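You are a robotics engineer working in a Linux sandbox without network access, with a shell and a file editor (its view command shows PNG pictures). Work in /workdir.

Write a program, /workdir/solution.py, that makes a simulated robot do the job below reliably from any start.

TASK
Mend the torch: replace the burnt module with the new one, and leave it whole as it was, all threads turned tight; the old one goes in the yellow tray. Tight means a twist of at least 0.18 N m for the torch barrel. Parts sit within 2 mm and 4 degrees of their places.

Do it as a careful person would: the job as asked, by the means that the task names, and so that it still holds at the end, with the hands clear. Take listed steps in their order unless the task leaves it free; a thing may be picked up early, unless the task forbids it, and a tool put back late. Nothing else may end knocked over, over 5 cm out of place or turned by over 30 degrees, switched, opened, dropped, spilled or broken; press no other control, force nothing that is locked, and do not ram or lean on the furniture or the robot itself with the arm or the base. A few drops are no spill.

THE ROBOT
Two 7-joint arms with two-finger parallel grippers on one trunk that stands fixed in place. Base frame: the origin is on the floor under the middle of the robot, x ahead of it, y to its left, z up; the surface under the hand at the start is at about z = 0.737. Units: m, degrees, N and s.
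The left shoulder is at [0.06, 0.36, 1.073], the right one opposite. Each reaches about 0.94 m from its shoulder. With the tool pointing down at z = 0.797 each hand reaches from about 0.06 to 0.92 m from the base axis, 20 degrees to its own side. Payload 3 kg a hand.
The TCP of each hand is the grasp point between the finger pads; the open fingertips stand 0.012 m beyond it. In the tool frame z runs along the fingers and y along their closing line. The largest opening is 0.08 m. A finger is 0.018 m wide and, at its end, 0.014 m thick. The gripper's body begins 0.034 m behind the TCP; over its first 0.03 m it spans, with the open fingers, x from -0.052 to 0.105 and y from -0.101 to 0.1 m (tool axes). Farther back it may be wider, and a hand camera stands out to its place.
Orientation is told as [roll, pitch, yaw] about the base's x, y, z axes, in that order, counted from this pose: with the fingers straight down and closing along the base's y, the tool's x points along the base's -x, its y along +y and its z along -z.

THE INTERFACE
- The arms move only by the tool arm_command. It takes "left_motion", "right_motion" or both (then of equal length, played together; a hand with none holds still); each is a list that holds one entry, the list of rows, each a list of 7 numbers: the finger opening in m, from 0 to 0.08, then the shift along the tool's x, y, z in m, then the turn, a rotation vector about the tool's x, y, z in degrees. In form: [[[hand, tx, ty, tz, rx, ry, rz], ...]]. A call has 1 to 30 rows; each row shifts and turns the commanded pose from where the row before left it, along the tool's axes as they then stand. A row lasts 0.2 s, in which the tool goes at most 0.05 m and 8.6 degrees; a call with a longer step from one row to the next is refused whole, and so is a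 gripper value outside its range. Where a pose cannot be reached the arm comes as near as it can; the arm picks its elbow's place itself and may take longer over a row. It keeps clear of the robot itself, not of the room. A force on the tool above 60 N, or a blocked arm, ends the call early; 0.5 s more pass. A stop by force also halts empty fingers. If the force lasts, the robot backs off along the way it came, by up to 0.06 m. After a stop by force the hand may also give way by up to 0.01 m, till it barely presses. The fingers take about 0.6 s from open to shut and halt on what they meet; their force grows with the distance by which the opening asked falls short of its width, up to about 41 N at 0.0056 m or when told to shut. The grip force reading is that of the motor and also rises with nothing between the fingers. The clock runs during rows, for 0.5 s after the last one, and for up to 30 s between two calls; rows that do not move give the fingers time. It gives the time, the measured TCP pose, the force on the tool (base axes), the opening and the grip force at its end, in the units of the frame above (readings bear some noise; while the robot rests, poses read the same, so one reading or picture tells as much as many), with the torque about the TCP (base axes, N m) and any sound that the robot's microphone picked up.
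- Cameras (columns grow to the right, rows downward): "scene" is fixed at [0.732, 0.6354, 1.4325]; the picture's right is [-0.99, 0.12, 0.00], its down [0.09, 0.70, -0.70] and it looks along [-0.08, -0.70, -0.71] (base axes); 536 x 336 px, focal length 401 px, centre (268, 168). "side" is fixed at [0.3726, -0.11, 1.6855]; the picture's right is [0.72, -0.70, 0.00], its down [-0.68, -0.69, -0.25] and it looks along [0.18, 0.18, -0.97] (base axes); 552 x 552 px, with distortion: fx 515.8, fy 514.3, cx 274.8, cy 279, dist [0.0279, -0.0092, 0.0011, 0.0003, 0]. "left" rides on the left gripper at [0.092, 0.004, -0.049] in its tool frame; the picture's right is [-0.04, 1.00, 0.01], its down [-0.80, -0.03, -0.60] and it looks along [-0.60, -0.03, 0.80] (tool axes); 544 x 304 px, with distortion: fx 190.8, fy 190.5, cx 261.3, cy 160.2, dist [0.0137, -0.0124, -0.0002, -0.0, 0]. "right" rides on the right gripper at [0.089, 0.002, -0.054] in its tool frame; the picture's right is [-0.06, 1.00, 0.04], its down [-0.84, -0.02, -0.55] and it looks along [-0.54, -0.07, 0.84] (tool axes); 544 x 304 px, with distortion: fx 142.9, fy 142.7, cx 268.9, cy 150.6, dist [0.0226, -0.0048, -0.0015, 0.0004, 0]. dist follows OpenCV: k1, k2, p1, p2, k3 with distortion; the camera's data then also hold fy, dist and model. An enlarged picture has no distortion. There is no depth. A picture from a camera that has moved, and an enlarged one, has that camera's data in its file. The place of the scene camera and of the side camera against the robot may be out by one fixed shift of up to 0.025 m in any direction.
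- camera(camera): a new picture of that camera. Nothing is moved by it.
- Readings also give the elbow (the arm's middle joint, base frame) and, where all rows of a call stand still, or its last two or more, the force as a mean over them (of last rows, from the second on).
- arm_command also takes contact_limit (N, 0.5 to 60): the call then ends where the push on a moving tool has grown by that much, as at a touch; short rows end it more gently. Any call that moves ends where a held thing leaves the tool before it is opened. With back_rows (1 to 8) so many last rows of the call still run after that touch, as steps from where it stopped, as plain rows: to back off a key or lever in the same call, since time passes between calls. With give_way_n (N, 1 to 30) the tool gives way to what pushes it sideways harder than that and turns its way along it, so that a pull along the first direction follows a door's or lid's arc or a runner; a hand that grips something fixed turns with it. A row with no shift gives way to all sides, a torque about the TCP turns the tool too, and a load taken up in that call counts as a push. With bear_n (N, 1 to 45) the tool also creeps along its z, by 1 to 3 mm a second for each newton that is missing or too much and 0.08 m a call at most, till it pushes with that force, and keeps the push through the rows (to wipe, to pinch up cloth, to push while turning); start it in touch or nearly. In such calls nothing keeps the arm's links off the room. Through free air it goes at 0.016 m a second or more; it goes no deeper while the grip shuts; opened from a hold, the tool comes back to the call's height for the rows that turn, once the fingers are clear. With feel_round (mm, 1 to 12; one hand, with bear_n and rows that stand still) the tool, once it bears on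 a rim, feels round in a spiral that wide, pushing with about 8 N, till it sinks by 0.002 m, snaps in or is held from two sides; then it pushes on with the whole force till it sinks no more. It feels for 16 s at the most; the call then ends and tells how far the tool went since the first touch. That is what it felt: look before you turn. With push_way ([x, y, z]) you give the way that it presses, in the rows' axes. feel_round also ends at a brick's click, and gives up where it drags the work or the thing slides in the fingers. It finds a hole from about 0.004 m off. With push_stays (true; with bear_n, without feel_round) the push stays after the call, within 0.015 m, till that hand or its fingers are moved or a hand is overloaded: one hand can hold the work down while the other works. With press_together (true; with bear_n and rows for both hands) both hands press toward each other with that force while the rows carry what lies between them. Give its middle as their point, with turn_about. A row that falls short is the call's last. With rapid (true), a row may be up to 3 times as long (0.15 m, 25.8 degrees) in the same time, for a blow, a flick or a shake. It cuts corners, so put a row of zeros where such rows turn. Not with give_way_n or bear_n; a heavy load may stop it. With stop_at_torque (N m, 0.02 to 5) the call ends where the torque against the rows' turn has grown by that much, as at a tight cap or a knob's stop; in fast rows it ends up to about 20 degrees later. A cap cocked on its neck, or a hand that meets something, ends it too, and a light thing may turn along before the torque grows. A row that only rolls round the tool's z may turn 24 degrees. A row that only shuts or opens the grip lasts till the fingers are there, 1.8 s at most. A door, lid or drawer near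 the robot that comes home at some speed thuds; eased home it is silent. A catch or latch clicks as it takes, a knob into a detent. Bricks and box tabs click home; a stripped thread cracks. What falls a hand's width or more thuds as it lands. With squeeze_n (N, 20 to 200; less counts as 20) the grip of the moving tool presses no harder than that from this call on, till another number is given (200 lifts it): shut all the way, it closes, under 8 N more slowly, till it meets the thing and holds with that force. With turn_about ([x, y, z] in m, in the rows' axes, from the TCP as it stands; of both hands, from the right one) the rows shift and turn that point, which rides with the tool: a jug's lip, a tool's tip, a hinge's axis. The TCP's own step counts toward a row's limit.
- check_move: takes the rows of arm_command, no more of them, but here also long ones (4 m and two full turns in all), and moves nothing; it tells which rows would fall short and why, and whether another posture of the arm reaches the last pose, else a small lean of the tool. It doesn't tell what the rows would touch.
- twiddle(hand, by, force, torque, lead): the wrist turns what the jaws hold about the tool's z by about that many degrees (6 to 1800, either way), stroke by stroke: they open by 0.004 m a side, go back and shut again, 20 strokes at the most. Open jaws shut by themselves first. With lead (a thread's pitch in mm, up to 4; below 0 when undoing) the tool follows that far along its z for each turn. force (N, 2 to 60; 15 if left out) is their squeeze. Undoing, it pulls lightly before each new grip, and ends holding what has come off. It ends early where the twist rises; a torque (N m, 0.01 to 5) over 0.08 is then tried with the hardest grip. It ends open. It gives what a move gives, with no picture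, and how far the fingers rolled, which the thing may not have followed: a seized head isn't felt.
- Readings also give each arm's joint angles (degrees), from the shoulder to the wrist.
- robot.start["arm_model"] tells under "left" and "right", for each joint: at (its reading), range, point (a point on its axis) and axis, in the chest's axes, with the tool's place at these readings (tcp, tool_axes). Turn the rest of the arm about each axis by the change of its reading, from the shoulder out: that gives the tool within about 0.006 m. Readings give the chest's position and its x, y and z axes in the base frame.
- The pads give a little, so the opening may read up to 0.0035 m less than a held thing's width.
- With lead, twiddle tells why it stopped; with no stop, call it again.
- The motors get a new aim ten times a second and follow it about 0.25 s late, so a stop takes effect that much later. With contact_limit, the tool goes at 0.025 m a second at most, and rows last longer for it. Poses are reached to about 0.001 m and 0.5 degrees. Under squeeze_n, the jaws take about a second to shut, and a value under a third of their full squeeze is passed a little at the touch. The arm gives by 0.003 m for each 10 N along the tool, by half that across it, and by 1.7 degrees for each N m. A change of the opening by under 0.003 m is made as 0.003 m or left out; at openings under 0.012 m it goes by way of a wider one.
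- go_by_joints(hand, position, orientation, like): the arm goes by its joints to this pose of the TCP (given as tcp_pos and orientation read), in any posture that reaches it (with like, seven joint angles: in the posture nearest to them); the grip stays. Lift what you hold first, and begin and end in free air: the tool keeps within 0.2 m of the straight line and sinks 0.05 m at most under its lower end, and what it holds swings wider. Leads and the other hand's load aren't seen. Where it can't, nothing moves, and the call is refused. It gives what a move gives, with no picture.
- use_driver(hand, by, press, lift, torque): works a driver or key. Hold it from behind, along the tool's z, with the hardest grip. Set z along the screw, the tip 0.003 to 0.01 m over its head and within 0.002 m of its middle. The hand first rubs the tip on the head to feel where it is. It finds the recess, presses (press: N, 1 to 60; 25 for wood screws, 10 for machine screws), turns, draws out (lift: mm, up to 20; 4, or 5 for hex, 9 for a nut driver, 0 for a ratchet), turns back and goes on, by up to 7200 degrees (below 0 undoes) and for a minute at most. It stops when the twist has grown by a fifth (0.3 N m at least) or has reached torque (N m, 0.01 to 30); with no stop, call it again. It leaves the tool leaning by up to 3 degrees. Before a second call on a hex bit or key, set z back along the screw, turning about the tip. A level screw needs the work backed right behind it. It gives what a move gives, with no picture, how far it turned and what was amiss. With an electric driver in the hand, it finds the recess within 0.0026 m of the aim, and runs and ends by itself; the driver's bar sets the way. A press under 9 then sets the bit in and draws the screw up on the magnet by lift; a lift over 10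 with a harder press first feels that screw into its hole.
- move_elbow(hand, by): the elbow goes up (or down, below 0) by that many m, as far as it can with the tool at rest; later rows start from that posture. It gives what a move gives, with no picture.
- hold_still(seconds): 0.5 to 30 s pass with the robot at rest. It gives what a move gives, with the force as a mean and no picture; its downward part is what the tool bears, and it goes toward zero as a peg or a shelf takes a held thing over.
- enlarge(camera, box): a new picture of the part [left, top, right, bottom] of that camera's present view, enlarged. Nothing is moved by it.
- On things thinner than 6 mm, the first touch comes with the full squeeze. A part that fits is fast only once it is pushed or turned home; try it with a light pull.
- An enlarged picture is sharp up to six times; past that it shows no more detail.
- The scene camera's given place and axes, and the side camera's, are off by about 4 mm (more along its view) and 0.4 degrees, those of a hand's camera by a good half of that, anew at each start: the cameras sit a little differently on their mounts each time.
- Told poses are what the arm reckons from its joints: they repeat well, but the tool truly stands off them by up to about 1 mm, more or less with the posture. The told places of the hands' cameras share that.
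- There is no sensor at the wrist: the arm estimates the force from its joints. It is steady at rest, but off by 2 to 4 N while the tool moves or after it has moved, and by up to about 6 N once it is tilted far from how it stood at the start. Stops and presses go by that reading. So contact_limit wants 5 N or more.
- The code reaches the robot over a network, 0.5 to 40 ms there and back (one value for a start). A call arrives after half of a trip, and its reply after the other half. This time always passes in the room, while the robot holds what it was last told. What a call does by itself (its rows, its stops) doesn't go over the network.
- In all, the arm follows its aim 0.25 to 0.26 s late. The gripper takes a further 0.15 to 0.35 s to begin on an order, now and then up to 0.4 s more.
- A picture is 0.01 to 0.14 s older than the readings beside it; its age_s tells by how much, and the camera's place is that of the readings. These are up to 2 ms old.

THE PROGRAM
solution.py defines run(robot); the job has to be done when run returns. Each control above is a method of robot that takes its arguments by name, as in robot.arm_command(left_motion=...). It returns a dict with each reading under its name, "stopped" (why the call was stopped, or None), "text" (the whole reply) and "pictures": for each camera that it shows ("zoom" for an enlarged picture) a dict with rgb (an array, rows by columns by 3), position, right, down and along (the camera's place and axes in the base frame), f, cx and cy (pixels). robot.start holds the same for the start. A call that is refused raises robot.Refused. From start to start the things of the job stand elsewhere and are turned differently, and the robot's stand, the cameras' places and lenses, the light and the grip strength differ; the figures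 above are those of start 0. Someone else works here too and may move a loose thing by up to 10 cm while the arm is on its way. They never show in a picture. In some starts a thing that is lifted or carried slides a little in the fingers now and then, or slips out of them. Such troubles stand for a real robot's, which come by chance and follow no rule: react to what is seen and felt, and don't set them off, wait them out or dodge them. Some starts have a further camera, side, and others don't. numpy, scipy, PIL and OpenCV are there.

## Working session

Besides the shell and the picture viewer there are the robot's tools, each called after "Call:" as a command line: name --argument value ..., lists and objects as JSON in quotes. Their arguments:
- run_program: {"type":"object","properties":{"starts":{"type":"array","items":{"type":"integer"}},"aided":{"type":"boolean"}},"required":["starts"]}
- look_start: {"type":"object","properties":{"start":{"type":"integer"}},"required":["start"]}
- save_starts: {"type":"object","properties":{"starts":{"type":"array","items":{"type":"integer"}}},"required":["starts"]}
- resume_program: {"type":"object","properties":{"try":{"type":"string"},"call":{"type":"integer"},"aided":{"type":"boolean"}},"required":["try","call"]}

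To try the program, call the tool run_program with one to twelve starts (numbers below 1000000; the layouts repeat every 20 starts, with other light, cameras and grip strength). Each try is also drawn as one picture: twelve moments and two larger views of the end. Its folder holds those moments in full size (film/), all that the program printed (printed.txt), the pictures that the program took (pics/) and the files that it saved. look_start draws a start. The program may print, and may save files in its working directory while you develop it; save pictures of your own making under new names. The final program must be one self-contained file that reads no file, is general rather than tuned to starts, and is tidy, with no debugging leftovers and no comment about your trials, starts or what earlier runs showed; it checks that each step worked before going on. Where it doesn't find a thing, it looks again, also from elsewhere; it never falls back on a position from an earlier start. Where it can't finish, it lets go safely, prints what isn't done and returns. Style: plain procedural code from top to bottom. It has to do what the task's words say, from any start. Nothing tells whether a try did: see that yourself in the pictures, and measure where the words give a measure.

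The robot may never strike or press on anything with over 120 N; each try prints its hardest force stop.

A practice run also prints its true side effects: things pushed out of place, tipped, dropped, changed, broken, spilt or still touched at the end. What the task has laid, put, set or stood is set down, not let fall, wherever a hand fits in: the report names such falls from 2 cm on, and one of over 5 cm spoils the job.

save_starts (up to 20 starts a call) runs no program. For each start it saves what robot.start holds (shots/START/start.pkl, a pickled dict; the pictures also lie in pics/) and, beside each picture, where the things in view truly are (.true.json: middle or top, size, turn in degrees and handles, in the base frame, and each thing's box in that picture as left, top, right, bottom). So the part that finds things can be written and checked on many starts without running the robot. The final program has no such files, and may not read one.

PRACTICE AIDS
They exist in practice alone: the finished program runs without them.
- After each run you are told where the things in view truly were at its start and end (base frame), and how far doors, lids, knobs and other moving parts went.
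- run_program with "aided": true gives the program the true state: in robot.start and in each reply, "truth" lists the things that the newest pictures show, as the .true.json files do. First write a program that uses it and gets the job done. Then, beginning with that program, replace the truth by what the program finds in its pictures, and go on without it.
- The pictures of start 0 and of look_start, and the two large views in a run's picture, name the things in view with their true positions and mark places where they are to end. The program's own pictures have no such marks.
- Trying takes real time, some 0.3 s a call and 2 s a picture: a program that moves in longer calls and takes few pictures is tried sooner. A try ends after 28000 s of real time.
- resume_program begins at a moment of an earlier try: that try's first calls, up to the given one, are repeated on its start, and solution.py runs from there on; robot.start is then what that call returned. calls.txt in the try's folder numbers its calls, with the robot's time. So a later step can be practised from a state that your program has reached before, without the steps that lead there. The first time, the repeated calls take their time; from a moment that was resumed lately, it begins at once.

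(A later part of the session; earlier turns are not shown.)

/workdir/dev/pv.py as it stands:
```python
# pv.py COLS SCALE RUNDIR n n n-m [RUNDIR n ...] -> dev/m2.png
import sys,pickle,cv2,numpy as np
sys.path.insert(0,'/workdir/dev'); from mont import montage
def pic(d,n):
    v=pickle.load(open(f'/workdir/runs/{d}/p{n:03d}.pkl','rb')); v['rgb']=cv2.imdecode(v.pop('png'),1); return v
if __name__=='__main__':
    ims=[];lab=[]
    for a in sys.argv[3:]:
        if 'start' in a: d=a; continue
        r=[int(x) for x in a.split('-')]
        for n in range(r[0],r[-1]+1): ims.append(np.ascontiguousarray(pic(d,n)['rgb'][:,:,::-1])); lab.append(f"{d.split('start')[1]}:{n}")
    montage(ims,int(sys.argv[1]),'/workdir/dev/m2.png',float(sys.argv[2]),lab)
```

Call:
run_program --starts '[52,53,54,55,56,57,58,59,60,61]' --aided true

```text
start 52: the program ran to its end; ended at 1652 s after 991 calls; force stops 0; side effects: none; picture: runs/037_start52/film.png
truly, at the start (base frame, m): new module middle [0.288, 0.059, 0.745], turned 120.0 degrees; torch reflector middle [0.445, 0.007, 0.805], turned -90.0 degrees; torch lens middle [0.445, 0.007, 0.821], turned -90.0 degrees; torch barrel middle [0.445, 0.007, 0.801], turned -90.0 degrees; burnt module middle [0.445, 0.007, 0.787], turned -90.0 degrees; yellow tray top [0.492, -0.102, 0.736], turned -175.0 degrees; green tea tin middle [0.746, 0.379, 0.787], turned 143.0 degrees; flat brown box lid flap middle [0.436, -0.38, 0.734], turned to 0.0 degrees (shut 90.0, open 0.0); wire middle [0.371, 0.401, 0.822], turned to -0.0 degrees (shut 0.0, open 80.0); flat brown box right lid wing middle [0.545, -0.47, 0.734], turned to 0.0 degrees (shut 90.0, open 0.0); wire middle [0.371, 0.428, 0.822], turned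 to -0.0 degrees (shut 0.0, open 80.0); wire middle [0.37, 0.401, 0.799], turned to -0.0 degrees (shut 0.0, open 80.0); wire middle [0.371, 0.456, 0.822], turned to -0.0 degrees (shut 0.0, open 80.0); yellow tray middle [0.492, -0.102, 0.744], turned -175.0 degrees; wire middle [0.37, 0.428, 0.799], turned to -0.0 degrees (shut 0.0, open 80.0); flat brown box lid middle [0.436, -0.473, 0.734], turned to 0.0 degrees (shut 90.0, open 0.0)
truly, at the end (base frame, m): new module middle [0.288, 0.059, 0.745], turned 120.0 degrees; torch reflector middle [0.442, 0.009, 0.807], turned -87.0 degrees; torch lens middle [0.404, 0.144, 0.741], turned -99.0 degrees; torch barrel middle [0.325, -0.073, 0.761], turned -24.0 degrees; burnt module middle [0.445, 0.008, 0.787], turned -89.0 degrees; yellow tray top [0.492, -0.102, 0.736], turned -175.0 degrees; torch case middle [0.445, 0.007, 0.76], turned -90.0 degrees; leaflet middle [0.675, -0.016, 0.865], turned -93.0 degrees; yellow tray middle [0.492, -0.102, 0.744], turned -175.0 degrees; flat brown box left back ear middle [0.319, -0.572, 0.734], turned to 0.0 degrees (shut 90.0, open 0.0); flat brown box back wall middle [0.437, -0.571, 0.734], turned to -0.0 degrees (shut 90.0, open 0.0); flat brown box left lid wing middle [0.328, -0.471, 0.734], turned to 0.0 degrees (shut 90.0, open 0.0); flat brown box lid middle [0.436, -0.473, 0.734], turned to 0.0 degrees (shut 90.0, open 0.0); flat brown box left side middle [0.319, -0.675, 0.734], turned to 0.0 degrees (shut 90.0, open 0.0); flat brown box middle [0.437, -0.675, 0.734], turned 0.0 degrees; flat brown box right back ear middle [0.555, -0.572, 0.734], turned to 0.0 degrees (shut 90.0, open 0.0)
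truly, parts that move: flat brown box lid flap turns from 90 (shut) to 0 (open) degrees: 0 at the start, 0 to 0 on the way, 0 at the end; wire turns from 0 (shut) to 80 (open) degrees: -0 at the start, -0 to -0 on the way, -0 at the end; flat brown box right lid wing turns from 90 (shut) to 0 (open) degrees: 0 at the start, 0 to 0 on the way, 0 at the end; wire turns from 0 (shut) to 80 (open) degrees: -0 at the start, -0 to -0 on the way, -0 at the end; wire turns from 0 (shut) to 80 (open) degrees: -0 at the start, -0 to -0 on the way, -0 at the end; wire turns from 0 (shut) to 80 (open) degrees: -0 at the start, -0 to -0 on the way, -0 at the end; wire turns from 0 (shut) to 80 (open) degrees: -0 at the start, -0 to -0 on the way, -0 at the end; flat brown box lid turns from 90 (shut) to 0 (open) degrees: 0 at the start, 0 to 0 on the way, 0 at the end
Trouble: the optics met nothing to stand on
Trouble: the lens was not found
Trouble: the lens was not found
Trouble: the lens was not found
Trouble: the lens was not found
Trouble: the lens was not found
Trouble: the lens was not found
Trouble: the lens was not found
Trouble: the lens was not found
Trouble: the lens was not found
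Not done: the torch is not closed tight over the new module.
Not done: the new module was not seen in its place.
Not done: the reflector was not seen in its place.
Not done: the lens was not seen in its place.
Not done: the burnt module was not seen in the tray.

start 53: the program ran to its end; ended at 477 s after 311 calls; force stops 0; side effects: none; picture: runs/037_start53/film.png
truly, at the start (base frame, m): new module middle [0.316, -0.109, 0.762], turned 145.0 degrees; torch reflector middle [0.44, 0.042, 0.831], turned -95.0 degrees; torch lens middle [0.44, 0.042, 0.849], turned -95.0 degrees; torch barrel middle [0.44, 0.042, 0.827], turned -95.0 degrees; yellow tray top [0.442, -0.125, 0.751], turned 131.0 degrees; wire middle [0.399, 0.44, 0.841], turned to 0.0 degrees (shut 0.0, open 80.0); wire middle [0.4, 0.44, 0.817], turned to 0.0 degrees (shut 0.0, open 80.0); wire middle [0.401, 0.468, 0.841], turned to 0.0 degrees (shut 0.0, open 80.0); red lock peg middle [0.399, 0.411, 0.769], turned -95.0 degrees; yellow tray middle [0.442, -0.125, 0.759], turned 131.0 degrees; wire middle [0.404, 0.497, 0.841], turned to 0.0 degrees (shut 0.0, open 80.0); flat brown box lid flap middle [0.395, -0.342, 0.749], turned to 0.0 degrees (shut 90.0, open 0.0); thick yellow wire middle [0.401, 0.44, 0.778], turned -95.0 degrees; torch case middle [0.44, 0.042, 0.779], turned -95.0 degrees; wire middle [0.407, 0.526, 0.841], turned to 0.0 degrees (shut 0.0, open 80.0); flat brown box right lid wing middle [0.495, -0.442, 0.749], turned to 0.0 degrees (shut 90.0, open 0.0)
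truly, at the end (base frame, m): new module middle [0.44, 0.043, 0.811], turned 152.0 degrees; torch reflector middle [0.44, 0.042, 0.831], turned -84.0 degrees; torch lens middle [0.44, 0.042, 0.849], turned -84.0 degrees; torch barrel middle [0.44, 0.042, 0.827], turned 55.0 degrees; burnt module middle [0.44, -0.125, 0.766], turned -54.0 degrees; yellow tray top [0.443, -0.126, 0.751], turned 131.0 degrees; torch case middle [0.44, 0.042, 0.779], turned -94.0 degrees; leaflet middle [0.697, 0.0, 0.88], turned -100.0 degrees; flat brown box back wall middle [0.378, -0.533, 0.749], turned to -0.0 degrees (shut 90.0, open 0.0); yellow tray middle [0.443, -0.126, 0.759], turned 131.0 degrees; flat brown box middle [0.369, -0.636, 0.749], turned -5.0 degrees; flat brown box left back ear middle [0.26, -0.523, 0.749], turned to 0.0 degrees (shut 90.0, open 0.0); flat brown box lid middle [0.387, -0.435, 0.749], turned to 0.0 degrees (shut 90.0, open 0.0); flat brown box left side middle [0.251, -0.625, 0.749], turned to 0.0 degrees (shut 90.0, open 0.0); flat brown box right back ear middle [0.495, -0.544, 0.749], turned to 0.0 degrees (shut 90.0, open 0.0); flat brown box right side middle [0.486, -0.646, 0.749], turned to 0.0 degrees (shut 90.0, open 0.0)
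truly, parts that move: wire turns from 0 (shut) to 80 (open) degrees: 0 at the start, 0 to 0 on the way, 0 at the end; wire turns from 0 (shut) to 80 (open) degrees: 0 at the start, 0 to 0 on the way, 0 at the end; wire turns from 0 (shut) to 80 (open) degrees: 0 at the start, 0 to 0 on the way, 0 at the end; wire turns from 0 (shut) to 80 (open) degrees: 0 at the start, 0 to 0 on the way, 0 at the end; flat brown box lid flap turns from 90 (shut) to 0 (open) degrees: 0 at the start, 0 to 0 on the way, 0 at the end; wire turns from 0 (shut) to 80 (open) degrees: 0 at the start, 0 to 0 on the way, 0 at the end; flat brown box right lid wing turns from 90 (shut) to 0 (open) degrees: 0 at the start, 0 to 0 on the way, 0 at the end; wire turns from 0 (shut) to 80 (open) degrees: 0 at the start, 0 to 0 on the way, 0 at the end
The torch is mended and the burnt module is in the tray.

start 54: the program ran to its end; ended at 490 s after 319 calls; force stops 0; side effects: none; picture: runs/037_start54/film.png
truly, at the start (base frame, m): new module middle [0.552, -0.092, 0.746], turned -45.0 degrees; torch reflector middle [0.534, 0.092, 0.807], turned -88.0 degrees; torch lens middle [0.534, 0.092, 0.823], turned -88.0 degrees; torch barrel middle [0.534, 0.092, 0.803], turned -88.0 degrees; yellow tray top [0.48, -0.084, 0.737], turned 83.0 degrees; flat brown box lid flap middle [0.541, -0.294, 0.735], turned to 0.0 degrees (shut 90.0, open 0.0); green tea tin middle [0.556, 0.253, 0.788], turned -172.0 degrees; flat brown box right lid wing middle [0.653, -0.38, 0.735], turned to 0.0 degrees (shut 90.0, open 0.0); flat brown box lid middle [0.545, -0.388, 0.735], turned to 0.0 degrees (shut 90.0, open 0.0); yellow tray middle [0.48, -0.084, 0.744], turned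 83.0 degrees; flat brown box left lid wing middle [0.436, -0.39, 0.735], turned to 0.0 degrees (shut 90.0, open 0.0); leaflet middle [0.794, -0.009, 0.866], turned -83.0 degrees; flat brown box right back ear middle [0.667, -0.481, 0.735], turned to 0.0 degrees (shut 90.0, open 0.0); torch case middle [0.534, 0.092, 0.761], turned -88.0 degrees; flat brown box back wall middle [0.549, -0.486, 0.735], turned to -0.0 degrees (shut 90.0, open 0.0); wire middle [0.445, 0.48, 0.828], turned to -0.0 degrees (shut 0.0, open 80.0)
truly, at the end (base frame, m): new module middle [0.534, 0.092, 0.789], turned -60.0 degrees; torch reflector middle [0.534, 0.092, 0.807], turned -48.0 degrees; torch lens middle [0.534, 0.093, 0.823], turned -48.0 degrees; torch barrel middle [0.534, 0.093, 0.803], turned 132.0 degrees; burnt module middle [0.48, -0.085, 0.75], turned -23.0 degrees; yellow tray top [0.48, -0.084, 0.737], turned 83.0 degrees; torch case middle [0.534, 0.093, 0.761], turned -87.0 degrees; green tea tin middle [0.556, 0.253, 0.788], turned -172.0 degrees; leaflet middle [0.794, -0.009, 0.866], turned -83.0 degrees; yellow tray middle [0.48, -0.084, 0.744], turned 83.0 degrees; flat brown box left side middle [0.436, -0.594, 0.735], turned to 0.0 degrees (shut 90.0, open 0.0); flat brown box left back ear middle [0.431, -0.492, 0.735], turned to 0.0 degrees (shut 90.0, open 0.0); flat brown box left front ear middle [0.44, -0.699, 0.735], turned to -0.0 degrees (shut 90.0, open 0.0); flat brown box left lid wing middle [0.436, -0.39, 0.735], turned to 0.0 degrees (shut 90.0, open 0.0); flat brown box middle [0.554, -0.589, 0.735], turned 2.0 degrees; flat brown box back wall middle [0.549, -0.486, 0.735], turned to -0.0 degrees (shut 90.0, open 0.0)
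truly, parts that move: flat brown box lid flap turns from 90 (shut) to 0 (open) degrees: 0 at the start, 0 to 0 on the way, 0 at the end; flat brown box right lid wing turns from 90 (shut) to 0 (open) degrees: 0 at the start, 0 to 0 on the way, 0 at the end; flat brown box lid turns from 90 (shut) to 0 (open) degrees: 0 at the start, 0 to 0 on the way, 0 at the end; flat brown box left lid wing turns from 90 (shut) to 0 (open) degrees: 0 at the start, 0 to 0 on the way, 0 at the end; flat brown box right back ear turns from 90 (shut) to 0 (open) degrees: 0 at the start, 0 to 0 on the way, 0 at the end; flat brown box back wall turns from 90 (shut) to 0 (open) degrees: -0 at the start, -0 to -0 on the way, -0 at the end; wire turns from 0 (shut) to 80 (open) degrees: -0 at the start, -0 to -0 on the way, -0 at the end; wire turns from 0 (shut) to 80 (open) degrees: -0 at the start, -0 to -0 on the way, -0 at the end
The torch is mended and the burnt module is in the tray.

start 55: the program ran to its end; ended at 624 s after 376 calls; force stops 0; side effects: none; picture: runs/037_start55/film.png
truly, at the start (base frame, m): new module middle [0.538, 0.248, 0.751], turned -160.0 degrees; torch reflector middle [0.51, 0.138, 0.81], turned -84.0 degrees; torch lens middle [0.51, 0.138, 0.826], turned -84.0 degrees; torch barrel middle [0.51, 0.138, 0.808], turned 171.0 degrees; yellow tray top [0.386, -0.057, 0.741], turned 99.0 degrees; wire middle [0.392, 0.523, 0.825], turned to 0.0 degrees (shut 0.0, open 80.0); wire middle [0.393, 0.523, 0.802], turned to 0.0 degrees (shut 0.0, open 80.0); wire middle [0.389, 0.549, 0.825], turned to 0.0 degrees (shut 0.0, open 80.0); red lock peg middle [0.398, 0.496, 0.758], turned -84.0 degrees; wire middle [0.39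, 0.549, 0.802], turned to 0.0 degrees (shut 0.0, open 80.0); flat brown box lid flap middle [0.541, -0.248, 0.739], turned to 0.0 degrees (shut 90.0, open 0.0); thick yellow wire middle [0.394, 0.523, 0.767], turned -84.0 degrees; wire middle [0.387, 0.576, 0.825], turned to 0.0 degrees (shut 0.0, open 80.0); leaflet middle [0.731, 0.093, 0.87], turned -81.0 degrees; wire middle [0.387, 0.576, 0.802], turned to 0.0 degrees (shut 0.0, open 80.0); thick grey wire middle [0.391, 0.549, 0.767], turned -84.0 degrees
truly, at the end (base frame, m): new module middle [0.51, 0.138, 0.793], turned -136.0 degrees; torch reflector middle [0.51, 0.138, 0.81], turned -91.0 degrees; torch lens middle [0.509, 0.138, 0.826], turned -91.0 degrees; torch barrel middle [0.51, 0.138, 0.806], turned -153.0 degrees; burnt module middle [0.385, -0.059, 0.754], turned -83.0 degrees; yellow tray top [0.387, -0.057, 0.741], turned 99.0 degrees; torch case middle [0.51, 0.138, 0.765], turned -84.0 degrees; leaflet middle [0.731, 0.093, 0.87], turned -81.0 degrees; flat brown box left side middle [0.454, -0.553, 0.739], turned to 0.0 degrees (shut 90.0, open 0.0); flat brown box left back ear middle [0.444, -0.451, 0.739], turned to 0.0 degrees (shut 90.0, open 0.0); flat brown box left front ear middle [0.465, -0.658, 0.739], turned to -0.0 degrees (shut 90.0, open 0.0); yellow tray middle [0.387, -0.057, 0.748], turned 99.0 degrees; flat brown box middle [0.572, -0.541, 0.739], turned 6.0 degrees; flat brown box left lid wing middle [0.443, -0.349, 0.739], turned to 0.0 degrees (shut 90.0, open 0.0); flat brown box back wall middle [0.561, -0.438, 0.739], turned to -0.0 degrees (shut 90.0, open 0.0); flat brown box front wall middle [0.582, -0.644, 0.739], turned to -0.0 degrees (shut 90.0, open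 0.0)
truly, parts that move: wire turns from 0 (shut) to 80 (open) degrees: 0 at the start, 0 to 0 on the way, 0 at the end; wire turns from 0 (shut) to 80 (open) degrees: 0 at the start, 0 to 0 on the way, 0 at the end; wire turns from 0 (shut) to 80 (open) degrees: 0 at the start, 0 to 0 on the way, 0 at the end; wire turns from 0 (shut) to 80 (open) degrees: 0 at the start, 0 to 0 on the way, 0 at the end; flat brown box lid flap turns from 90 (shut) to 0 (open) degrees: 0 at the start, 0 to 0 on the way, 0 at the end; wire turns from 0 (shut) to 80 (open) degrees: 0 at the start, 0 to 0 on the way, 0 at the end; wire turns from 0 (shut) to 80 (open) degrees: 0 at the start, 0 to 0 on the way, 0 at the end; wire turns from 0 (shut) to 80 (open) degrees: 0 at the start, 0 to 0 on the way, 0 at the end
Trouble: the barrel is not where it was
The torch is mended and the burnt module is in the tray.

start 56: the program ran to its end; ended at 487 s after 301 calls; force stops 0; side effects: none; picture: runs/037_start56/film.png
truly, at the start (base frame, m): new module middle [0.344, -0.067, 0.757], turned 161.0 degrees; torch reflector middle [0.442, 0.077, 0.817], turned -89.0 degrees; torch lens middle [0.442, 0.077, 0.833], turned -89.0 degrees; torch barrel middle [0.442, 0.077, 0.813], turned -89.0 degrees; yellow tray top [0.482, -0.023, 0.748], turned 179.0 degrees; tea jar middle [0.505, 0.285, 0.795], turned -177.0 degrees; leaflet middle [0.688, -0.004, 0.877], turned -96.0 degrees; tumbler middle [0.719, -0.338, 0.79], turned -158.0 degrees; torch case middle [0.442, 0.077, 0.772], turned -89.0 degrees; red lock peg middle [0.361, 0.446, 0.764], turned -89.0 degrees; yellow tray middle [0.482, -0.023, 0.755], turned 179.0 degrees; flat brown box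 right lid wing middle [0.548, -0.399, 0.746], turned to 0.0 degrees (shut 90.0, open 0.0); flat brown box lid flap middle [0.438, -0.31, 0.746], turned to 0.0 degrees (shut 90.0, open 0.0); leaflet middle [0.662, 0.69, 0.877], turned -99.0 degrees
truly, at the end (base frame, m): new module middle [0.442, 0.078, 0.799], turned 168.0 degrees; torch reflector middle [0.442, 0.077, 0.817], turned -22.0 degrees; torch lens middle [0.442, 0.078, 0.833], turned -22.0 degrees; torch barrel middle [0.442, 0.077, 0.813], turned 118.0 degrees; burnt module middle [0.48, -0.024, 0.761], turned -139.0 degrees; yellow tray top [0.482, -0.023, 0.748], turned 179.0 degrees; torch case middle [0.442, 0.077, 0.772], turned -88.0 degrees; yellow tray middle [0.482, -0.023, 0.755], turned 179.0 degrees; leaflet middle [0.688, -0.004, 0.877], turned -96.0 degrees; flat brown box left side middle [0.325, -0.607, 0.746], turned to 0.0 degrees (shut 90.0, open 0.0); flat brown box left back ear middle [0.323, -0.504, 0.746], turned to 0.0 degrees (shut 90.0, open 0.0); tea jar middle [0.521, 0.312, 0.795], turned 174.0 degrees; flat brown box middle [0.443, -0.605, 0.746], turned 1.0 degrees; flat brown box back wall middle [0.441, -0.501, 0.746], turned to -0.0 degrees (shut 90.0, open 0.0); flat brown box left front ear middle [0.327, -0.712, 0.746], turned to -0.0 degrees (shut 90.0, open 0.0); flat brown box left lid wing middle [0.331, -0.402, 0.746], turned to 0.0 degrees (shut 90.0, open 0.0)
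truly, parts that move: flat brown box right lid wing turns from 90 (shut) to 0 (open) degrees: 0 at the start, 0 to 0 on the way, 0 at the end; flat brown box lid flap turns from 90 (shut) to 0 (open) degrees: 0 at the start, 0 to 0 on the way, 0 at the end; flat brown box left back ear turns from 90 (shut) to 0 (open) degrees: 0 at the start, 0 to 0 on the way, 0 at the end; flat brown box back wall turns from 90 (shut) to 0 (open) degrees: -0 at the start, -0 to -0 on the way, -0 at the end; flat brown box left lid wing turns from 90 (shut) to 0 (open) degrees: 0 at the start, 0 to 0 on the way, 0 at the end; flat brown box lid turns from 90 (shut) to 0 (open) degrees: 0 at the start, 0 to 0 on the way, 0 at the end; flat brown box right side turns from 90 (shut) to 0 (open) degrees: 0 at the start, 0 to 0 on the way, 0 at the end; flat brown box right back ear turns from 90 (shut) to 0 (open) degrees: 0 at the start, 0 to 0 on the way, 0 at the end
The torch is mended and the burnt module is in the tray.

start 57: the program ran to its end; ended at 1423 s after 1008 calls; force stops 0; side effects: none; picture: runs/037_start57/film.png
truly, at the start (base frame, m): new module middle [0.464, 0.151, 0.748], turned -140.0 degrees; torch reflector middle [0.448, 0.061, 0.813], turned -83.0 degrees; torch lens middle [0.448, 0.061, 0.831], turned -83.0 degrees; torch barrel middle [0.448, 0.061, 0.809], turned -83.0 degrees; burnt module middle [0.448, 0.061, 0.794], turned -83.0 degrees; yellow tray top [0.418, -0.147, 0.738], turned 146.0 degrees; green vacuum flask middle [0.464, 0.455, 0.849], turned -142.0 degrees; tea jar middle [0.628, -0.246, 0.785], turned -93.0 degrees; flat brown box right lid wing middle [0.601, -0.402, 0.735], turned to 0.0 degrees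 (shut 90.0, open 0.0); leaflet middle [0.687, 0.122, 0.867], turned -75.0 degrees; red lock peg middle [0.331, 0.416, 0.755], turned -83.0 degrees; flat brown box lid flap middle [0.482, -0.325, 0.735], turned to 0.0 degrees (shut 90.0, open 0.0); flat brown box lid middle [0.493, -0.418, 0.735], turned to 0.0 degrees (shut 90.0, open 0.0); flat brown box right back ear middle [0.622, -0.502, 0.735], turned to 0.0 degrees (shut 90.0, open 0.0); yellow tray middle [0.418, -0.147, 0.744], turned 146.0 degrees; torch case middle [0.448, 0.061, 0.764], turned -83.0 degrees
truly, at the end (base frame, m): new module middle [0.448, 0.06, 0.794], turned -80.0 degrees; torch reflector middle [0.448, 0.06, 0.813], turned -57.0 degrees; torch lens middle [0.448, 0.06, 0.831], turned -55.0 degrees; torch barrel middle [0.448, 0.061, 0.809], turned -82.0 degrees; burnt module middle [0.409, -0.153, 0.752], turned -37.0 degrees; yellow tray top [0.418, -0.147, 0.738], turned 146.0 degrees; torch case middle [0.448, 0.061, 0.764], turned -83.0 degrees; leaflet middle [0.687, 0.122, 0.867], turned -75.0 degrees; flat brown box left back ear middle [0.387, -0.529, 0.735], turned to 0.0 degrees (shut 90.0, open 0.0); flat brown box left side middle [0.399, -0.631, 0.735], turned to 0.0 degrees (shut 90.0, open 0.0); yellow tray middle [0.418, -0.147, 0.744], turned 146.0 degrees; flat brown box left lid wing middle [0.385, -0.427, 0.735], turned to 0.0 degrees (shut 90.0, open 0.0); flat brown box back wall middle [0.504, -0.515, 0.735], turned to -0.0 degrees (shut 90.0, open 0.0); flat brown box middle [0.516, -0.618, 0.735], turned 7.0 degrees; flat brown box left front ear middle [0.411, -0.736, 0.735], turned to -0.0 degrees (shut 90.0, open 0.0); flat brown box lid middle [0.493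, -0.418, 0.735], turned to 0.0 degrees (shut 90.0, open 0.0)
truly, parts that move: flat brown box right lid wing turns from 90 (shut) to 0 (open) degrees: 0 at the start, 0 to 0 on the way, 0 at the end; flat brown box lid flap turns from 90 (shut) to 0 (open) degrees: 0 at the start, 0 to 0 on the way, 0 at the end; flat brown box lid turns from 90 (shut) to 0 (open) degrees: 0 at the start, 0 to 0 on the way, 0 at the end; flat brown box right back ear turns from 90 (shut) to 0 (open) degrees: 0 at the start, 0 to 0 on the way, 0 at the end; flat brown box left side turns from 90 (shut) to 0 (open) degrees: 0 at the start, 0 to 0 on the way, 0 at the end; flat brown box left lid wing turns from 90 (shut) to 0 (open) degrees: 0 at the start, 0 to 0 on the way, 0 at the end; flat brown box back wall turns from 90 (shut) to 0 (open) degrees: -0 at the start, -0 to -0 on the way, -0 at the end; flat brown box front wall turns from 90 (shut) to 0 (open) degrees: -0 at the start, -0 to -0 on the way, -0 at the end
Trouble: the burnt module did not get into the tray
Trouble: the burnt module did not get into the tray
Trouble: stopped in row 4 (left hand): the held thing left the tool; the comman
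Trouble: the burnt module did not get into the tray
Trouble: the burnt module did not get into the tray
Trouble: the burnt module did not get into the tray
Trouble: stopped in row 23 (left hand): the held thing left the tool; the comma
The torch is mended and the burnt module is in the tray.

start 58: the program ran to its end; ended at 1692 s after 1168 calls; force stops 0; side effects: none; picture: runs/037_start58/film.png
truly, at the start (base frame, m): new module middle [0.36, 0.011, 0.746], turned -154.0 degrees; torch reflector middle [0.474, 0.114, 0.813], turned -96.0 degrees; torch lens middle [0.474, 0.114, 0.83], turned -96.0 degrees; torch barrel middle [0.474, 0.114, 0.809], turned 69.0 degrees; yellow tray top [0.462, -0.034, 0.736], turned -69.0 degrees; wire middle [0.435, 0.516, 0.817], turned to 0.0 degrees (shut 0.0, open 80.0); wire middle [0.436, 0.516, 0.795], turned to 0.0 degrees (shut 0.0, open 80.0); red lock peg middle [0.435, 0.49, 0.752], turned -96.0 degrees; thick yellow wire middle [0.437, 0.516, 0.76], turned -96.0 degrees; torch case middle [0.474, 0.114, 0.762], turned -96.0 degrees; yellow tray middle [0.462, -0.034, 0.743], turned -69.0 degrees; thick grey wire middle [0.439, 0.542, 0.76], turned -96.0 degrees; thick orange wire middle [0.442, 0.568, 0.76], turned -96.0 degrees; thick black wire middle [0.444, 0.593, 0.76], turned -96.0 degrees; thick blue wire middle [0.447, 0.619, 0.76], turned -96.0 degrees; leaflet middle [0.688, 0.08, 0.865], turned -99.0 degrees
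truly, at the end (base frame, m): new module middle [0.475, 0.114, 0.793], turned -165.0 degrees; torch reflector middle [0.338, 0.052, 0.746], turned -52.0 degrees; torch lens middle [0.337, 0.053, 0.767], turned -41.0 degrees; torch barrel middle [0.475, 0.274, 0.764], turned 96.0 degrees; burnt module middle [0.46, -0.036, 0.75], turned -37.0 degrees; yellow tray top [0.462, -0.034, 0.736], turned -69.0 degrees; torch case middle [0.474, 0.114, 0.762], turned -96.0 degrees; leaflet middle [0.688, 0.08, 0.865], turned -99.0 degrees; yellow tray middle [0.462, -0.034, 0.743], turned -69.0 degrees; flat brown box middle [0.398, -0.563, 0.733], turned -6.0 degrees; flat brown box left side middle [0.281, -0.552, 0.733], turned to 0.0 degrees (shut 90.0, open 0.0); flat brown box back wall middle [0.408, -0.46, 0.733], turned to -0.0 degrees (shut 90.0, open 0.0); flat brown box front wall middle [0.388, -0.666, 0.733], turned to -0.0 degrees (shut 90.0, open 0.0); flat brown box left back ear middle [0.291, -0.45, 0.733], turned to 0.0 degrees (shut 90.0, open 0.0); flat brown box left front ear middle [0.271, -0.657, 0.733], turned to -0.0 degrees (shut 90.0, open 0.0); flat brown box wall top middle [0.386, -0.691, 0.733], turned to -0.0 degrees (shut 90.0, open 0.0)
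truly, parts that move: wire turns from 0 (shut) to 80 (open) degrees: 0 at the start, 0 to 0 on the way, 0 at the end; wire turns from 0 (shut) to 80 (open) degrees: 0 at the start, 0 to 0 on the way, 0 at the end; flat brown box left side turns from 90 (shut) to 0 (open) degrees: 0 at the start, 0 to 0 on the way, 0 at the end; flat brown box back wall turns from 90 (shut) to 0 (open) degrees: -0 at the start, -0 to -0 on the way, -0 at the end; flat brown box front wall turns from 90 (shut) to 0 (open) degrees: -0 at the start, -0 to -0 on the way, -0 at the end; flat brown box left back ear turns from 90 (shut) to 0 (open) degrees: 0 at the start, 0 to 0 on the way, 0 at the end; flat brown box left front ear turns from 90 (shut) to 0 (open) degrees: -0 at the start, -0 to -0 on the way, -0 at the end; flat brown box wall top turns from 90 (shut) to 0 (open) degrees: -0 at the start, -0 to -0 on the way, -0 at the end
Trouble: the optics slid in the fingers and was set back
Trouble: the optics does not go into its place
Trouble: the reflector was not found
Trouble: the reflector was not found
Trouble: the reflector was not found
Trouble: the reflector was not found
Trouble: the reflector was not found
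Trouble: the reflector was not found
Trouble: the reflector was not found
Trouble: the reflector was not found
Not done: the torch is not closed tight over the new module.
Not done: the reflector was not seen in its place.
Not done: the lens was not seen in its place.

start 59: the program ran to its end; ended at 513 s after 310 calls; force stops 0; side effects: none; picture: runs/037_start59/film.png
truly, at the start (base frame, m): new module middle [0.563, 0.101, 0.761], turned -128.0 degrees; torch reflector middle [0.505, 0.114, 0.825], turned -95.0 degrees; torch lens middle [0.505, 0.114, 0.842], turned -95.0 degrees; torch barrel middle [0.505, 0.114, 0.823], turned -40.0 degrees; burnt module middle [0.505, 0.114, 0.806], turned -95.0 degrees; yellow tray top [0.364, 0.063, 0.751], turned -97.0 degrees; wire middle [0.468, 0.566, 0.832], turned to -0.0 degrees (shut 0.0, open 80.0); tumbler middle [0.586, 0.504, 0.793], turned 122.0 degrees; wire middle [0.47, 0.592, 0.832], turned to -0.0 degrees (shut 0.0, open 80.0); red lock peg middle [0.459, 0.488, 0.767], turned -95.0 degrees; flat brown box lid flap middle [0.464, -0.271, 0.748], turned to 0.0 degrees (shut 90.0, open 0.0); wire middle [0.472, 0.618, 0.832], turned to -0.0 degrees (shut 0.0, open 80.0); leaflet middle [0.745, 0.119, 0.879], turned -88.0 degrees; torch case middle [0.505, 0.114, 0.776], turned -95.0 degrees; flat brown box right lid wing middle [0.565, -0.37, 0.748], turned to 0.0 degrees (shut 90.0, open 0.0); flat brown box lid middle [0.457, -0.364, 0.748], turned to 0.0 degrees (shut 90.0, open 0.0)
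truly, at the end (base frame, m): new module middle [0.505, 0.113, 0.806], turned -145.0 degrees; torch reflector middle [0.505, 0.114, 0.825], turned -91.0 degrees; torch lens middle [0.505, 0.113, 0.842], turned -97.0 degrees; torch barrel middle [0.505, 0.114, 0.82], turned -155.0 degrees; burnt module middle [0.366, 0.064, 0.765], turned -75.0 degrees; yellow tray top [0.364, 0.063, 0.751], turned -97.0 degrees; torch case middle [0.505, 0.114, 0.776], turned -94.0 degrees; leaflet middle [0.745, 0.119, 0.879], turned -88.0 degrees; yellow tray middle [0.364, 0.063, 0.759], turned -97.0 degrees; flat brown box left side middle [0.323, -0.556, 0.748], turned to 0.0 degrees (shut 90.0, open 0.0); flat brown box middle [0.441, -0.565, 0.748], turned -5.0 degrees; flat brown box left back ear middle [0.332, -0.453, 0.748], turned to 0.0 degrees (shut 90.0, open 0.0); flat brown box left front ear middle [0.315, -0.661, 0.748], turned to -0.0 degrees (shut 90.0, open 0.0); flat brown box front wall middle [0.433, -0.668, 0.748], turned to -0.0 degrees (shut 90.0, open 0.0); flat brown box back wall middle [0.449, -0.462, 0.748], turned to -0.0 degrees (shut 90.0, open 0.0); flat brown box wall top middle [0.431, -0.693, 0.748], turned to -0.0 degrees (shut 90.0, open 0.0)
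truly, parts that move: wire turns from 0 (shut) to 80 (open) degrees: -0 at the start, -0 to -0 on the way, -0 at the end; wire turns from 0 (shut) to 80 (open) degrees: -0 at the start, -0 to -0 on the way, -0 at the end; flat brown box lid flap turns from 90 (shut) to 0 (open) degrees: 0 at the start, 0 to 0 on the way, 0 at the end; wire turns from 0 (shut) to 80 (open) degrees: -0 at the start, -0 to -0 on the way, -0 at the end; flat brown box right lid wing turns from 90 (shut) to 0 (open) degrees: 0 at the start, 0 to 0 on the way, 0 at the end; flat brown box lid turns from 90 (shut) to 0 (open) degrees: 0 at the start, 0 to 0 on the way, 0 at the end; flat brown box left side turns from 90 (shut) to 0 (open) degrees: 0 at the start, 0 to 0 on the way, 0 at the end; flat brown box left back ear turns from 90 (shut) to 0 (open) degrees: 0 at the start, 0 to 0 on the way, 0 at the end
The torch is mended and the burnt module is in the tray.

start 60: the program ran to its end; ended at 505 s after 316 calls; force stops 0; side effects: none; picture: runs/037_start60/film.png
truly, at the start (base frame, m): new module middle [0.529, -0.152, 0.751], turned -42.0 degrees; torch reflector middle [0.627, 0.13, 0.817], turned -88.0 degrees; torch lens middle [0.627, 0.13, 0.835], turned -88.0 degrees; torch barrel middle [0.627, 0.13, 0.814], turned 71.0 degrees; burnt module middle [0.627, 0.13, 0.798], turned -88.0 degrees; yellow tray top [0.636, -0.053, 0.741], turned -92.0 degrees; tumbler middle [0.553, 0.271, 0.783], turned 91.0 degrees; torch case middle [0.627, 0.13, 0.767], turned -88.0 degrees; wire middle [0.536, 0.52, 0.829], turned to 0.0 degrees (shut 0.0, open 80.0); flat brown box lid flap middle [0.63, -0.257, 0.738], turned to 0.0 degrees (shut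 90.0, open 0.0); wire middle [0.536, 0.52, 0.805], turned to -0.0 degrees (shut 0.0, open 80.0); red lock peg middle [0.539, 0.492, 0.758], turned -88.0 degrees; flat brown box lid middle [0.634, -0.351, 0.738], turned to 0.0 degrees (shut 90.0, open 0.0); wire middle [0.535, 0.548, 0.829], turned to 0.0 degrees (shut 0.0, open 80.0); flat brown box right lid wing middle [0.742, -0.344, 0.738], turned to 0.0 degrees (shut 90.0, open 0.0); thick yellow wire middle [0.538, 0.52, 0.767], turned -88.0 degrees
truly, at the end (base frame, m): new module middle [0.627, 0.13, 0.798], turned -39.0 degrees; torch reflector middle [0.627, 0.13, 0.817], turned -82.0 degrees; torch lens middle [0.627, 0.13, 0.835], turned -80.0 degrees; torch barrel middle [0.627, 0.13, 0.813], turned 122.0 degrees; burnt module middle [0.634, -0.051, 0.756], turned -67.0 degrees; yellow tray top [0.636, -0.053, 0.741], turned -92.0 degrees; torch case middle [0.627, 0.13, 0.767], turned -87.0 degrees; leaflet middle [0.844, 0.179, 0.869], turned -86.0 degrees; tumbler middle [0.553, 0.271, 0.783], turned 91.0 degrees; yellow tray middle [0.636, -0.053, 0.749], turned -92.0 degrees; flat brown box left side middle [0.523, -0.556, 0.738], turned to 0.0 degrees (shut 90.0, open 0.0); flat brown box left back ear middle [0.519, -0.453, 0.738], turned to 0.0 degrees (shut 90.0, open 0.0); flat brown box left front ear middle [0.526, -0.661, 0.738], turned to -0.0 degrees (shut 90.0, open 0.0)
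truly, parts that move: wire turns from 0 (shut) to 80 (open) degrees: 0 at the start, 0 to 0 on the way, 0 at the end; flat brown box lid flap turns from 90 (shut) to 0 (open) degrees: 0 at the start, 0 to 0 on the way, 0 at the end; wire turns from 0 (shut) to 80 (open) degrees: -0 at the start, -0 to -0 on the way, -0 at the end; flat brown box lid turns from 90 (shut) to 0 (open) degrees: 0 at the start, 0 to 0 on the way, 0 at the end; wire turns from 0 (shut) to 80 (open) degrees: 0 at the start, 0 to 0 on the way, 0 at the end; flat brown box right lid wing turns from 90 (shut) to 0 (open) degrees: 0 at the start, 0 to 0 on the way, 0 at the end; wire turns from 0 (shut) to 80 (open) degrees: -0 at the start, -0 to -0 on the way, -0 at the end; wire turns from 0 (shut) to 80 (open) degrees: 0 at the start, 0 to 0 on the way, 0 at the end
The torch is mended and the burnt module is in the tray.

start 61: the program ran to its end; ended at 649 s after 406 calls; force stops 0; side effects: none; picture: runs/037_start61/film.png
truly, at the start (base frame, m): new module middle [0.495, -0.078, 0.753], turned -49.0 degrees; torch reflector middle [0.436, 0.067, 0.818], turned -92.0 degrees; torch lens middle [0.436, 0.067, 0.836], turned -92.0 degrees; torch barrel middle [0.436, 0.067, 0.814], turned -92.0 degrees; burnt module middle [0.436, 0.067, 0.799], turned -92.0 degrees; yellow tray top [0.331, 0.05, 0.743], turned 180.0 degrees; torch case middle [0.436, 0.067, 0.769], turned -92.0 degrees; leaflet middle [0.644, -0.001, 0.872], turned -93.0 degrees; wire middle [0.38, 0.463, 0.83], turned to -0.0 degrees (shut 0.0, open 80.0); plastic cup middle [0.722, -0.364, 0.804], turned 126.0 degrees; wire middle [0.379, 0.463, 0.806], turned to -0.0 degrees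 (shut 0.0, open 80.0); wire middle [0.381, 0.491, 0.83], turned to -0.0 degrees (shut 0.0, open 80.0); red lock peg middle [0.376, 0.435, 0.76], turned -92.0 degrees; wire middle [0.38, 0.491, 0.806], turned to -0.0 degrees (shut 0.0, open 80.0); thick yellow wire middle [0.378, 0.463, 0.769], turned -92.0 degrees; wire middle [0.382, 0.519, 0.83], turned to -0.0 degrees (shut 0.0, open 80.0)
truly, at the end (base frame, m): new module middle [0.437, 0.067, 0.799], turned -73.0 degrees; torch reflector middle [0.437, 0.068, 0.818], turned -121.0 degrees; torch lens middle [0.437, 0.068, 0.836], turned -121.0 degrees; torch barrel middle [0.436, 0.067, 0.814], turned -163.0 degrees; burnt module middle [0.32, 0.05, 0.758], turned -52.0 degrees; yellow tray top [0.331, 0.05, 0.743], turned 180.0 degrees; torch case middle [0.436, 0.067, 0.769], turned -92.0 degrees; leaflet middle [0.644, -0.001, 0.872], turned -93.0 degrees; yellow tray middle [0.331, 0.05, 0.751], turned 180.0 degrees; flat brown box back wall middle [0.403, -0.51, 0.741], turned to -0.0 degrees (shut 90.0, open 0.0); flat brown box middle [0.399, -0.614, 0.741], turned -2.0 degrees; flat brown box left back ear middle [0.286, -0.506, 0.741], turned to 0.0 degrees (shut 90.0, open 0.0); flat brown box left side middle [0.281, -0.609, 0.741], turned to 0.0 degrees (shut 90.0, open 0.0); flat brown box lid middle [0.407, -0.412, 0.741], turned to 0.0 degrees (shut 90.0, open 0.0); flat brown box front wall middle [0.395, -0.717, 0.741], turned to -0.0 degrees (shut 90.0, open 0.0); flat brown box left lid wing middle [0.299, -0.405, 0.741], turned to 0.0 degrees (shut 90.0, open 0.0)
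truly, parts that move: wire turns from 0 (shut) to 80 (open) degrees: -0 at the start, -0 to -0 on the way, -0 at the end; wire turns from 0 (shut) to 80 (open) degrees: -0 at the start, -0 to -0 on the way, -0 at the end; wire turns from 0 (shut) to 80 (open) degrees: -0 at the start, -0 to -0 on the way, -0 at the end; wire turns from 0 (shut) to 80 (open) degrees: -0 at the start, -0 to -0 on the way, -0 at the end; wire turns from 0 (shut) to 80 (open) degrees: -0 at the start, -0 to -0 on the way, -0 at the end; flat brown box back wall turns from 90 (shut) to 0 (open) degrees: -0 at the start, -0 to -0 on the way, -0 at the end; flat brown box left back ear turns from 90 (shut) to 0 (open) degrees: 0 at the start, 0 to 0 on the way, 0 at the end; flat brown box left side turns from 90 (shut) to 0 (open) degrees: 0 at the start, 0 to 0 on the way, 0 at the end
Trouble: the fingers did not get round the new module
The torch is mended and the burnt module is in the tray.
```

```bash
cd /workdir && cat > dev/ctx.sh <<'E'
#!/bin/bash
# ctx.sh RUNDIR FROMCALL TOCALL -> condensed log
awk -v a=$2 -v b=$3 '$1>=a && $1<=b' /workdir/runs/$1/log.txt | grep -v "a7 HELD\|carry top" | awk '!(/measure v3 a1/ && last ~ /measure v3/ && $1==lc) {print} {last=$0; lc=$1}' | sed 's/measure //; s/ unreach.*//; s/true tilt/tt/; s/np.float64//; s/stopped in row/row/' | cut -c1-5,13-165
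E
chmod +x dev/ctx.sh; for s in 52 55 57 58 61; do grep -n "PRINT" runs/037_start$s/log.txt | head -8 | cut -c1-70; done; dev/ctx.sh 037_start52 160 300
```

```text
54: 175  220.7 p039 PRINT Trouble: the optics met nothing to stand on
93: 283  407.5 p078 PRINT Trouble: the lens was not found
123: 369  563.9 p111 PRINT Trouble: the lens was not found
163: 479  756.9 p153 PRINT Trouble: the lens was not found
191: 558  893.8 p183 PRINT Trouble: the lens was not found
224: 649 1054.1 p219 PRINT Trouble: the lens was not found
254: 734 1197.7 p252 PRINT Trouble: the lens was not found
284: 818 1345.6 p285 PRINT Trouble: the lens was not found
108: 282  411.3 p068 PRINT Trouble: the barrel is not where it was
141: 375  622.0 p096 PRINT The torch is mended and the burnt module is
83: 228  283.8 p052 PRINT Trouble: the burnt module did not get into t
120: 330  412.7 p081 PRINT Trouble: the burnt module did not get into 
144: 410  511.7 p105 PRINT Trouble: stopped in row 4 (left hand): the 
184: 508  644.6 p137 PRINT Trouble: the burnt module did not get into 
223: 609  778.7 p166 PRINT Trouble: the burnt module did not get into 
260: 705  908.7 p195 PRINT Trouble: the burnt module did not get into 
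313: 836 1097.7 p232 PRINT Trouble: stopped in row 23 (left hand): the
381:1007 1420.8 p277 PRINT The torch is mended and the burnt module is
95: 260  325.2 p063 PRINT Trouble: the optics slid in the fingers and 
140: 364  449.6 p092 PRINT Trouble: the optics does not go into its pl
216: 532  722.1 p149 PRINT Trouble: the reflector was not found
243: 616  863.7 p182 PRINT Trouble: the reflector was not found
271: 705 1001.8 p215 PRINT Trouble: the reflector was not found
298: 794 1139.4 p248 PRINT Trouble: the reflector was not found
330: 892 1287.4 p284 PRINT Trouble: the reflector was not found
354: 976 1401.9 p314 PRINT Trouble: the reflector was not found
82: 237  313.3 p056 PRINT Trouble: the fingers did not get round the n
149: 405  646.9 p101 PRINT The torch is mended and the burnt module is
 161 p036 v1 a1 optics sup 0.88 at [446.0 7.8 73.5] tilt 0.4 home [0.4 0.7 -0.1] | err [-0.0 0.8 0.5] tt 0 
 163 p037 v1 a1 optics sup 0.84 at [446.1 8.1 74.0] tilt 0.1 home [0.6 0.9 0.4] | err [0.1 1.1 1.0] tt 0 
 164 p037 shut_on optics dw -1.0 
 166 p038 v1 a1 HELD optics sup 0.68 at [446.5 6.8 96.1] tilt 4.1 home [1.0 -0.3 22.5] | err [1.5 -1.2 15.1] tt 1 
 166 p038 check_hold in hand [-0.8 -1.1 8.9] lean 0.5 
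 168 p038 best_pose optics [406.0 148.0 24.0] [0.0 1.0 -40.0]
 171 p039 v1 a1 HELD optics sup 0.64 at [404.4 145.5 39.4] tilt 9.4 | err [-37.6 136.5 -35.6] tt 9 
 171 p039 check_hold in hand [-0.5 -3.4 8.0] lean 0.1 
 175 p039 PRINT Trouble: the optics met nothing to stand on
 178 p039 best_pose optics [406.0 151.0 49.0] [0.0 0.0 -20.0]
 196 p042 elbow [33.4, -26.3, 11.6, 147.4, 14.9, 71.2, 31.2] None
 212 p048 find_tray {'centre': array([ 0.495, -0.105]), 'yaw': -84, 'support': (0.6972070725998556)} true [[0.492, -0.102, 0.744], -175.0] 
 219 p051 v3 a1 new module sup 0.71 at [289.0 59.0 14.3] tilt 0.2 | err [1.0 -0.0 1.3] tt 0 
 227 p054 v3 a1 barrel sup 0.78 at [325.4 -73.1 29.4] tilt 0.1 | err [0.4 -0.1 0.4] tt 0 
 227 p054 sweep optics 26127x1 [443.0 7.0 94.0]:0.49 [443.0 10.0 69.0]:0.49 [443.0 10.0 76.0]:0.48 [443.0 5.0 101.0]:0.46 
 233 p057 v3 a1 optics sup 0.08 at [433.2 -0.5 103.9] tilt 2.1 | err [-8.8 -9.5 28.9] tt 9 
 233 p057 v3 a300 optics sup 0.18 at [440.3 10.5 77.4] tilt 148.0 home [-5.2 3.4 3.8] | err [-1.7 1.5 2.4] tt 9 
 239 p060 v3 a1 optics sup 0.10 at [443.8 9.2 75.1] tilt 1.4 home [-1.7 2.1 1.4] | err [1.8 0.2 0.1] tt 9 
 239 p060 v3 a300 optics sup 0.21 at [442.9 6.6 59.2] tilt 157.2 home [-2.7 -0.5 -14.4] | err [0.9 -2.4 -15.8] tt 9 (3s)
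 239 p060 sweep optics 25702x16 [576.0 -203.0 20.0]:0.31 [601.0 -203.0 20.0]:0.30 [598.0 70.0 20.0]:0.30 [581.0 -208.0 20.0]:0.30 (6s)
 247 p063 v3 a1 optics sup 0.06 at [569.8 -186.9 13.3] tilt 86.5 | err [127.8 -195.9 -61.7] tt 9 
 247 p063 v3 a300 optics sup 0.13 at [592.8 -189.2 2.9] tilt 152.1 | err [150.8 -198.2 -72.1] tt 9 (3s)
 255 p066 v3 a1 optics sup 0.06 at [616.2 -213.2 9.2] tilt 89.4 | err [174.2 -222.2 -65.8] tt 9 
 255 p066 v3 a300 optics sup 0.12 at [590.3 -202.9 3.3] tilt 166.3 | err [148.3 -211.9 -71.7] tt 9 (3s)
 255 p066 sweep optics 26667x17 [442.0 11.0 71.0]:0.49 [446.0 7.0 91.0]:0.47 [446.0 7.0 75.0]:0.47 [446.0 7.0 75.0]:0.47 (5s)
 255 p066 sweep lens 26127x1 [441.0 10.0 85.0]:0.48 [443.0 10.0 93.0]:0.48 [443.0 10.0 100.0]:0.44 [446.0 5.0 88.0]:0.42 
 261 p069 v3 a1 lens sup 0.13 at [442.2 9.9 96.3] tilt 2.5 home [-3.3 2.8 5.9] | err [38.2 -134.1 87.3] tt 0 
 261 p069 v3 a300 lens sup 0.21 at [446.4 13.2 81.2] tilt 153.0 home [0.8 6.1 -9.2] | err [42.4 -130.8 72.2] tt 0 (3s)
 268 p072 v3 a1 lens sup 0.12 at [443.4 7.8 94.7] tilt 1.7 home [-2.1 0.7 4.2] | err [39.4 -136.2 85.7] tt 0 
 268 p072 v3 a300 lens sup 0.20 at [440.3 9.2 85.1] tilt 149.4 home [-5.2 2.1 -5.3] | err [36.3 -134.8 76.1] tt 0 (3s)
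 268 p072 sweep lens 25702x16 [441.0 -120.0 20.0]:0.43 [443.0 -115.0 20.0]:0.40 [443.0 -123.0 20.0]:0.39 [591.0 -195.0 20.0]:0.39 (5s)
 275 p075 v3 a1 lens sup 0.08 at [448.0 -130.2 13.1] tilt 91.7 | err [44.0 -274.2 4.1] tt 0 
 275 p075 v3 a300 lens sup 0.12 at [451.3 -131.9 19.0] tilt 141.6 | err [47.3 -275.9 10.0] tt 0 
 283 p078 v3 a1 lens sup 0.07 at [584.8 -181.7 14.8] tilt 89.7 | err [180.8 -325.7 5.8] tt 0 
 283 p078 v3 a300 lens sup 0.09 at [593.7 -192.0 6.2] tilt 168.8 | err [189.7 -336.0 -2.8] tt 0 (3s)
 283 p078 sweep lens 26667x17 [442.0 11.0 79.0]:0.49 [442.0 11.0 87.0]:0.48 [442.0 11.0 87.0]:0.48 [442.0 11.0 79.0]:0.47 (5s)
 283 p078 PRINT Trouble: the lens was not found
```

```bash
cd /workdir && python3 dev/pv.py 2 1 037_start52 38 39 42 43; dev/ctx.sh 037_start58 248 366 | grep -v "v3 a1 [bn]"
```

```text
 251 p060 best_pose optics [353.0 154.0 16.0] [0.0 0.0 -15.0]
 253 p061 v1 a1 optics sup 0.93 at [354.3 154.2 12.7] tilt 0.2 | err [0.3 0.2 -1.5] tt 0 
 255 p062 v1 a1 optics sup 0.94 at [353.5 154.4 13.0] tilt 0.2 | err [-0.5 0.4 -1.2] tt 0 
 257 p062 shut_on optics dw -0.8 
 259 p063 v1 a1 HELD optics sup 0.52 at [353.7 156.2 29.4] tilt 5.4 | err [-0.3 4.2 14.1] tt 0 
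 259 p063 check_hold in hand [0.4 1.0 14.9] lean 1.8 
 260 p063 PRINT Trouble: the optics slid in the fingers and was set back
 275 p066 elbow [4.8, -36.6, 22.9, 152.9, 18.0, 77.2, 10.3] None
 291 p072 find_tray {'centre': array([ 0.46 , -0.035]), 'yaw': 18, 'support': (0.7184278180886787)} true [[0.462, -0.034, 0.743], -69.0] 
 306 p078 sweep optics 26130x1 [354.0 152.0 15.0]:0.92 [359.0 147.0 15.0]:0.57 [352.0 160.0 15.0]:0.48 [349.0 147.0 15.0]:0.47 
 315 p081 v3 a1 optics sup 0.44 at [354.4 152.8 18.8] tilt 1.4 | err [-0.6 0.8 4.5] tt 0 
 315 p081 v3 a300 optics sup 0.68 at [352.8 157.7 18.6] tilt 13.8 | err [-2.2 5.7 4.3] tt 0 
 315 p081 sweep new module 25896x1 [474.0 115.0 62.0]:0.94 [472.0 115.0 70.0]:0.89 [472.0 115.0 55.0]:0.89 [477.0 120.0 67.0]:0.72 
 321 p083 elbow [85.0, 14.0, -52.2, 140.5, 20.5, 32.3, 41.2] None
 322 p084 look_round ['barrel', 'burnt module', 'optics', 'new module'] (6s)
 324 p084 best_pose optics [353.0 158.0 21.0] [0.0 0.0 -72.0]
 326 p085 v1 a1 optics sup 0.72 at [353.4 157.6 16.6] tilt 13.2 | err [-1.6 5.6 2.3] tt 0 
 328 p086 v1 a1 optics sup 0.60 at [352.1 157.5 17.1] tilt 12.5 | err [-2.9 5.5 2.9] tt 0 
 332 p086 shut_on optics dw 0.0 
 334 p087 v1 a1 HELD optics sup 0.68 at [351.5 157.1 46.8] tilt 12.0 | err [-2.5 6.1 3.6] tt 0 
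 334 p087 check_hold in hand [-0.3 -0.2 1.5] lean -12.1 
 336 p087 best_pose optics [473.0 115.0 81.0] [0.0 -12.0 -20.0]
 339 p088 v1 a1 HELD optics sup 0.70 at [473.3 114.8 113.1] tilt 0.3 home [-1.2 -0.0 33.7] | err [-5.7 2.8 1.9] tt 12 
 339 p088 check_hold in hand [0.5 -0.8 1.4] lean -12.2 
 341 p088 lower high 12.0 F [-0.7, -0.2, 2.2] 
 344 p089 v1 a1 HELD optics sup 0.73 at [475.9 114.8 113.0] tilt 0.5 home [1.4 0.0 33.6] | err [-6.1 2.8 1.8] tt 12 
 344 p089 check_hold in hand [0.4 -1.4 1.2] lean -12.4 
 346 p089 lower high 12.3 F [-0.7, -1.1, 2.4] 
 349 p090 v1 a1 HELD optics sup 0.69 at [472.3 115.6 112.9] tilt 0.6 home [-2.1 0.8 33.5] | err [-7.7 1.6 1.7] tt 12 
 349 p090 check_hold in hand [0.7 -1.1 1.5] lean -12.4 
 353 p090 lower high 11.8 F [-1.3, 0.3, 2.5] 
 356 p091 v1 a1 HELD optics sup 0.71 at [475.1 116.6 113.3] tilt 0.3 home [0.6 1.8 33.8] | err [-5.9 2.6 2.0] tt 12 
 356 p091 check_hold in hand [0.3 -1.3 1.4] lean -12.6 
 360 p091 lower high 12.1 F [-1.0, 0.3, 2.4] 
 363 p092 v1 a1 HELD optics sup 0.71 at [475.0 114.4 114.0] tilt 0.4 home [0.6 -0.4 34.6] | err [-6.0 2.4 1.8] tt 12 
 363 p092 check_hold in hand [0.4 -0.9 1.2] lean -12.7 
 364 p092 lower high 12.3 F [-0.1, -0.9, 3.3] 
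 364 p092 PRINT Trouble: the optics does not go into its place
```

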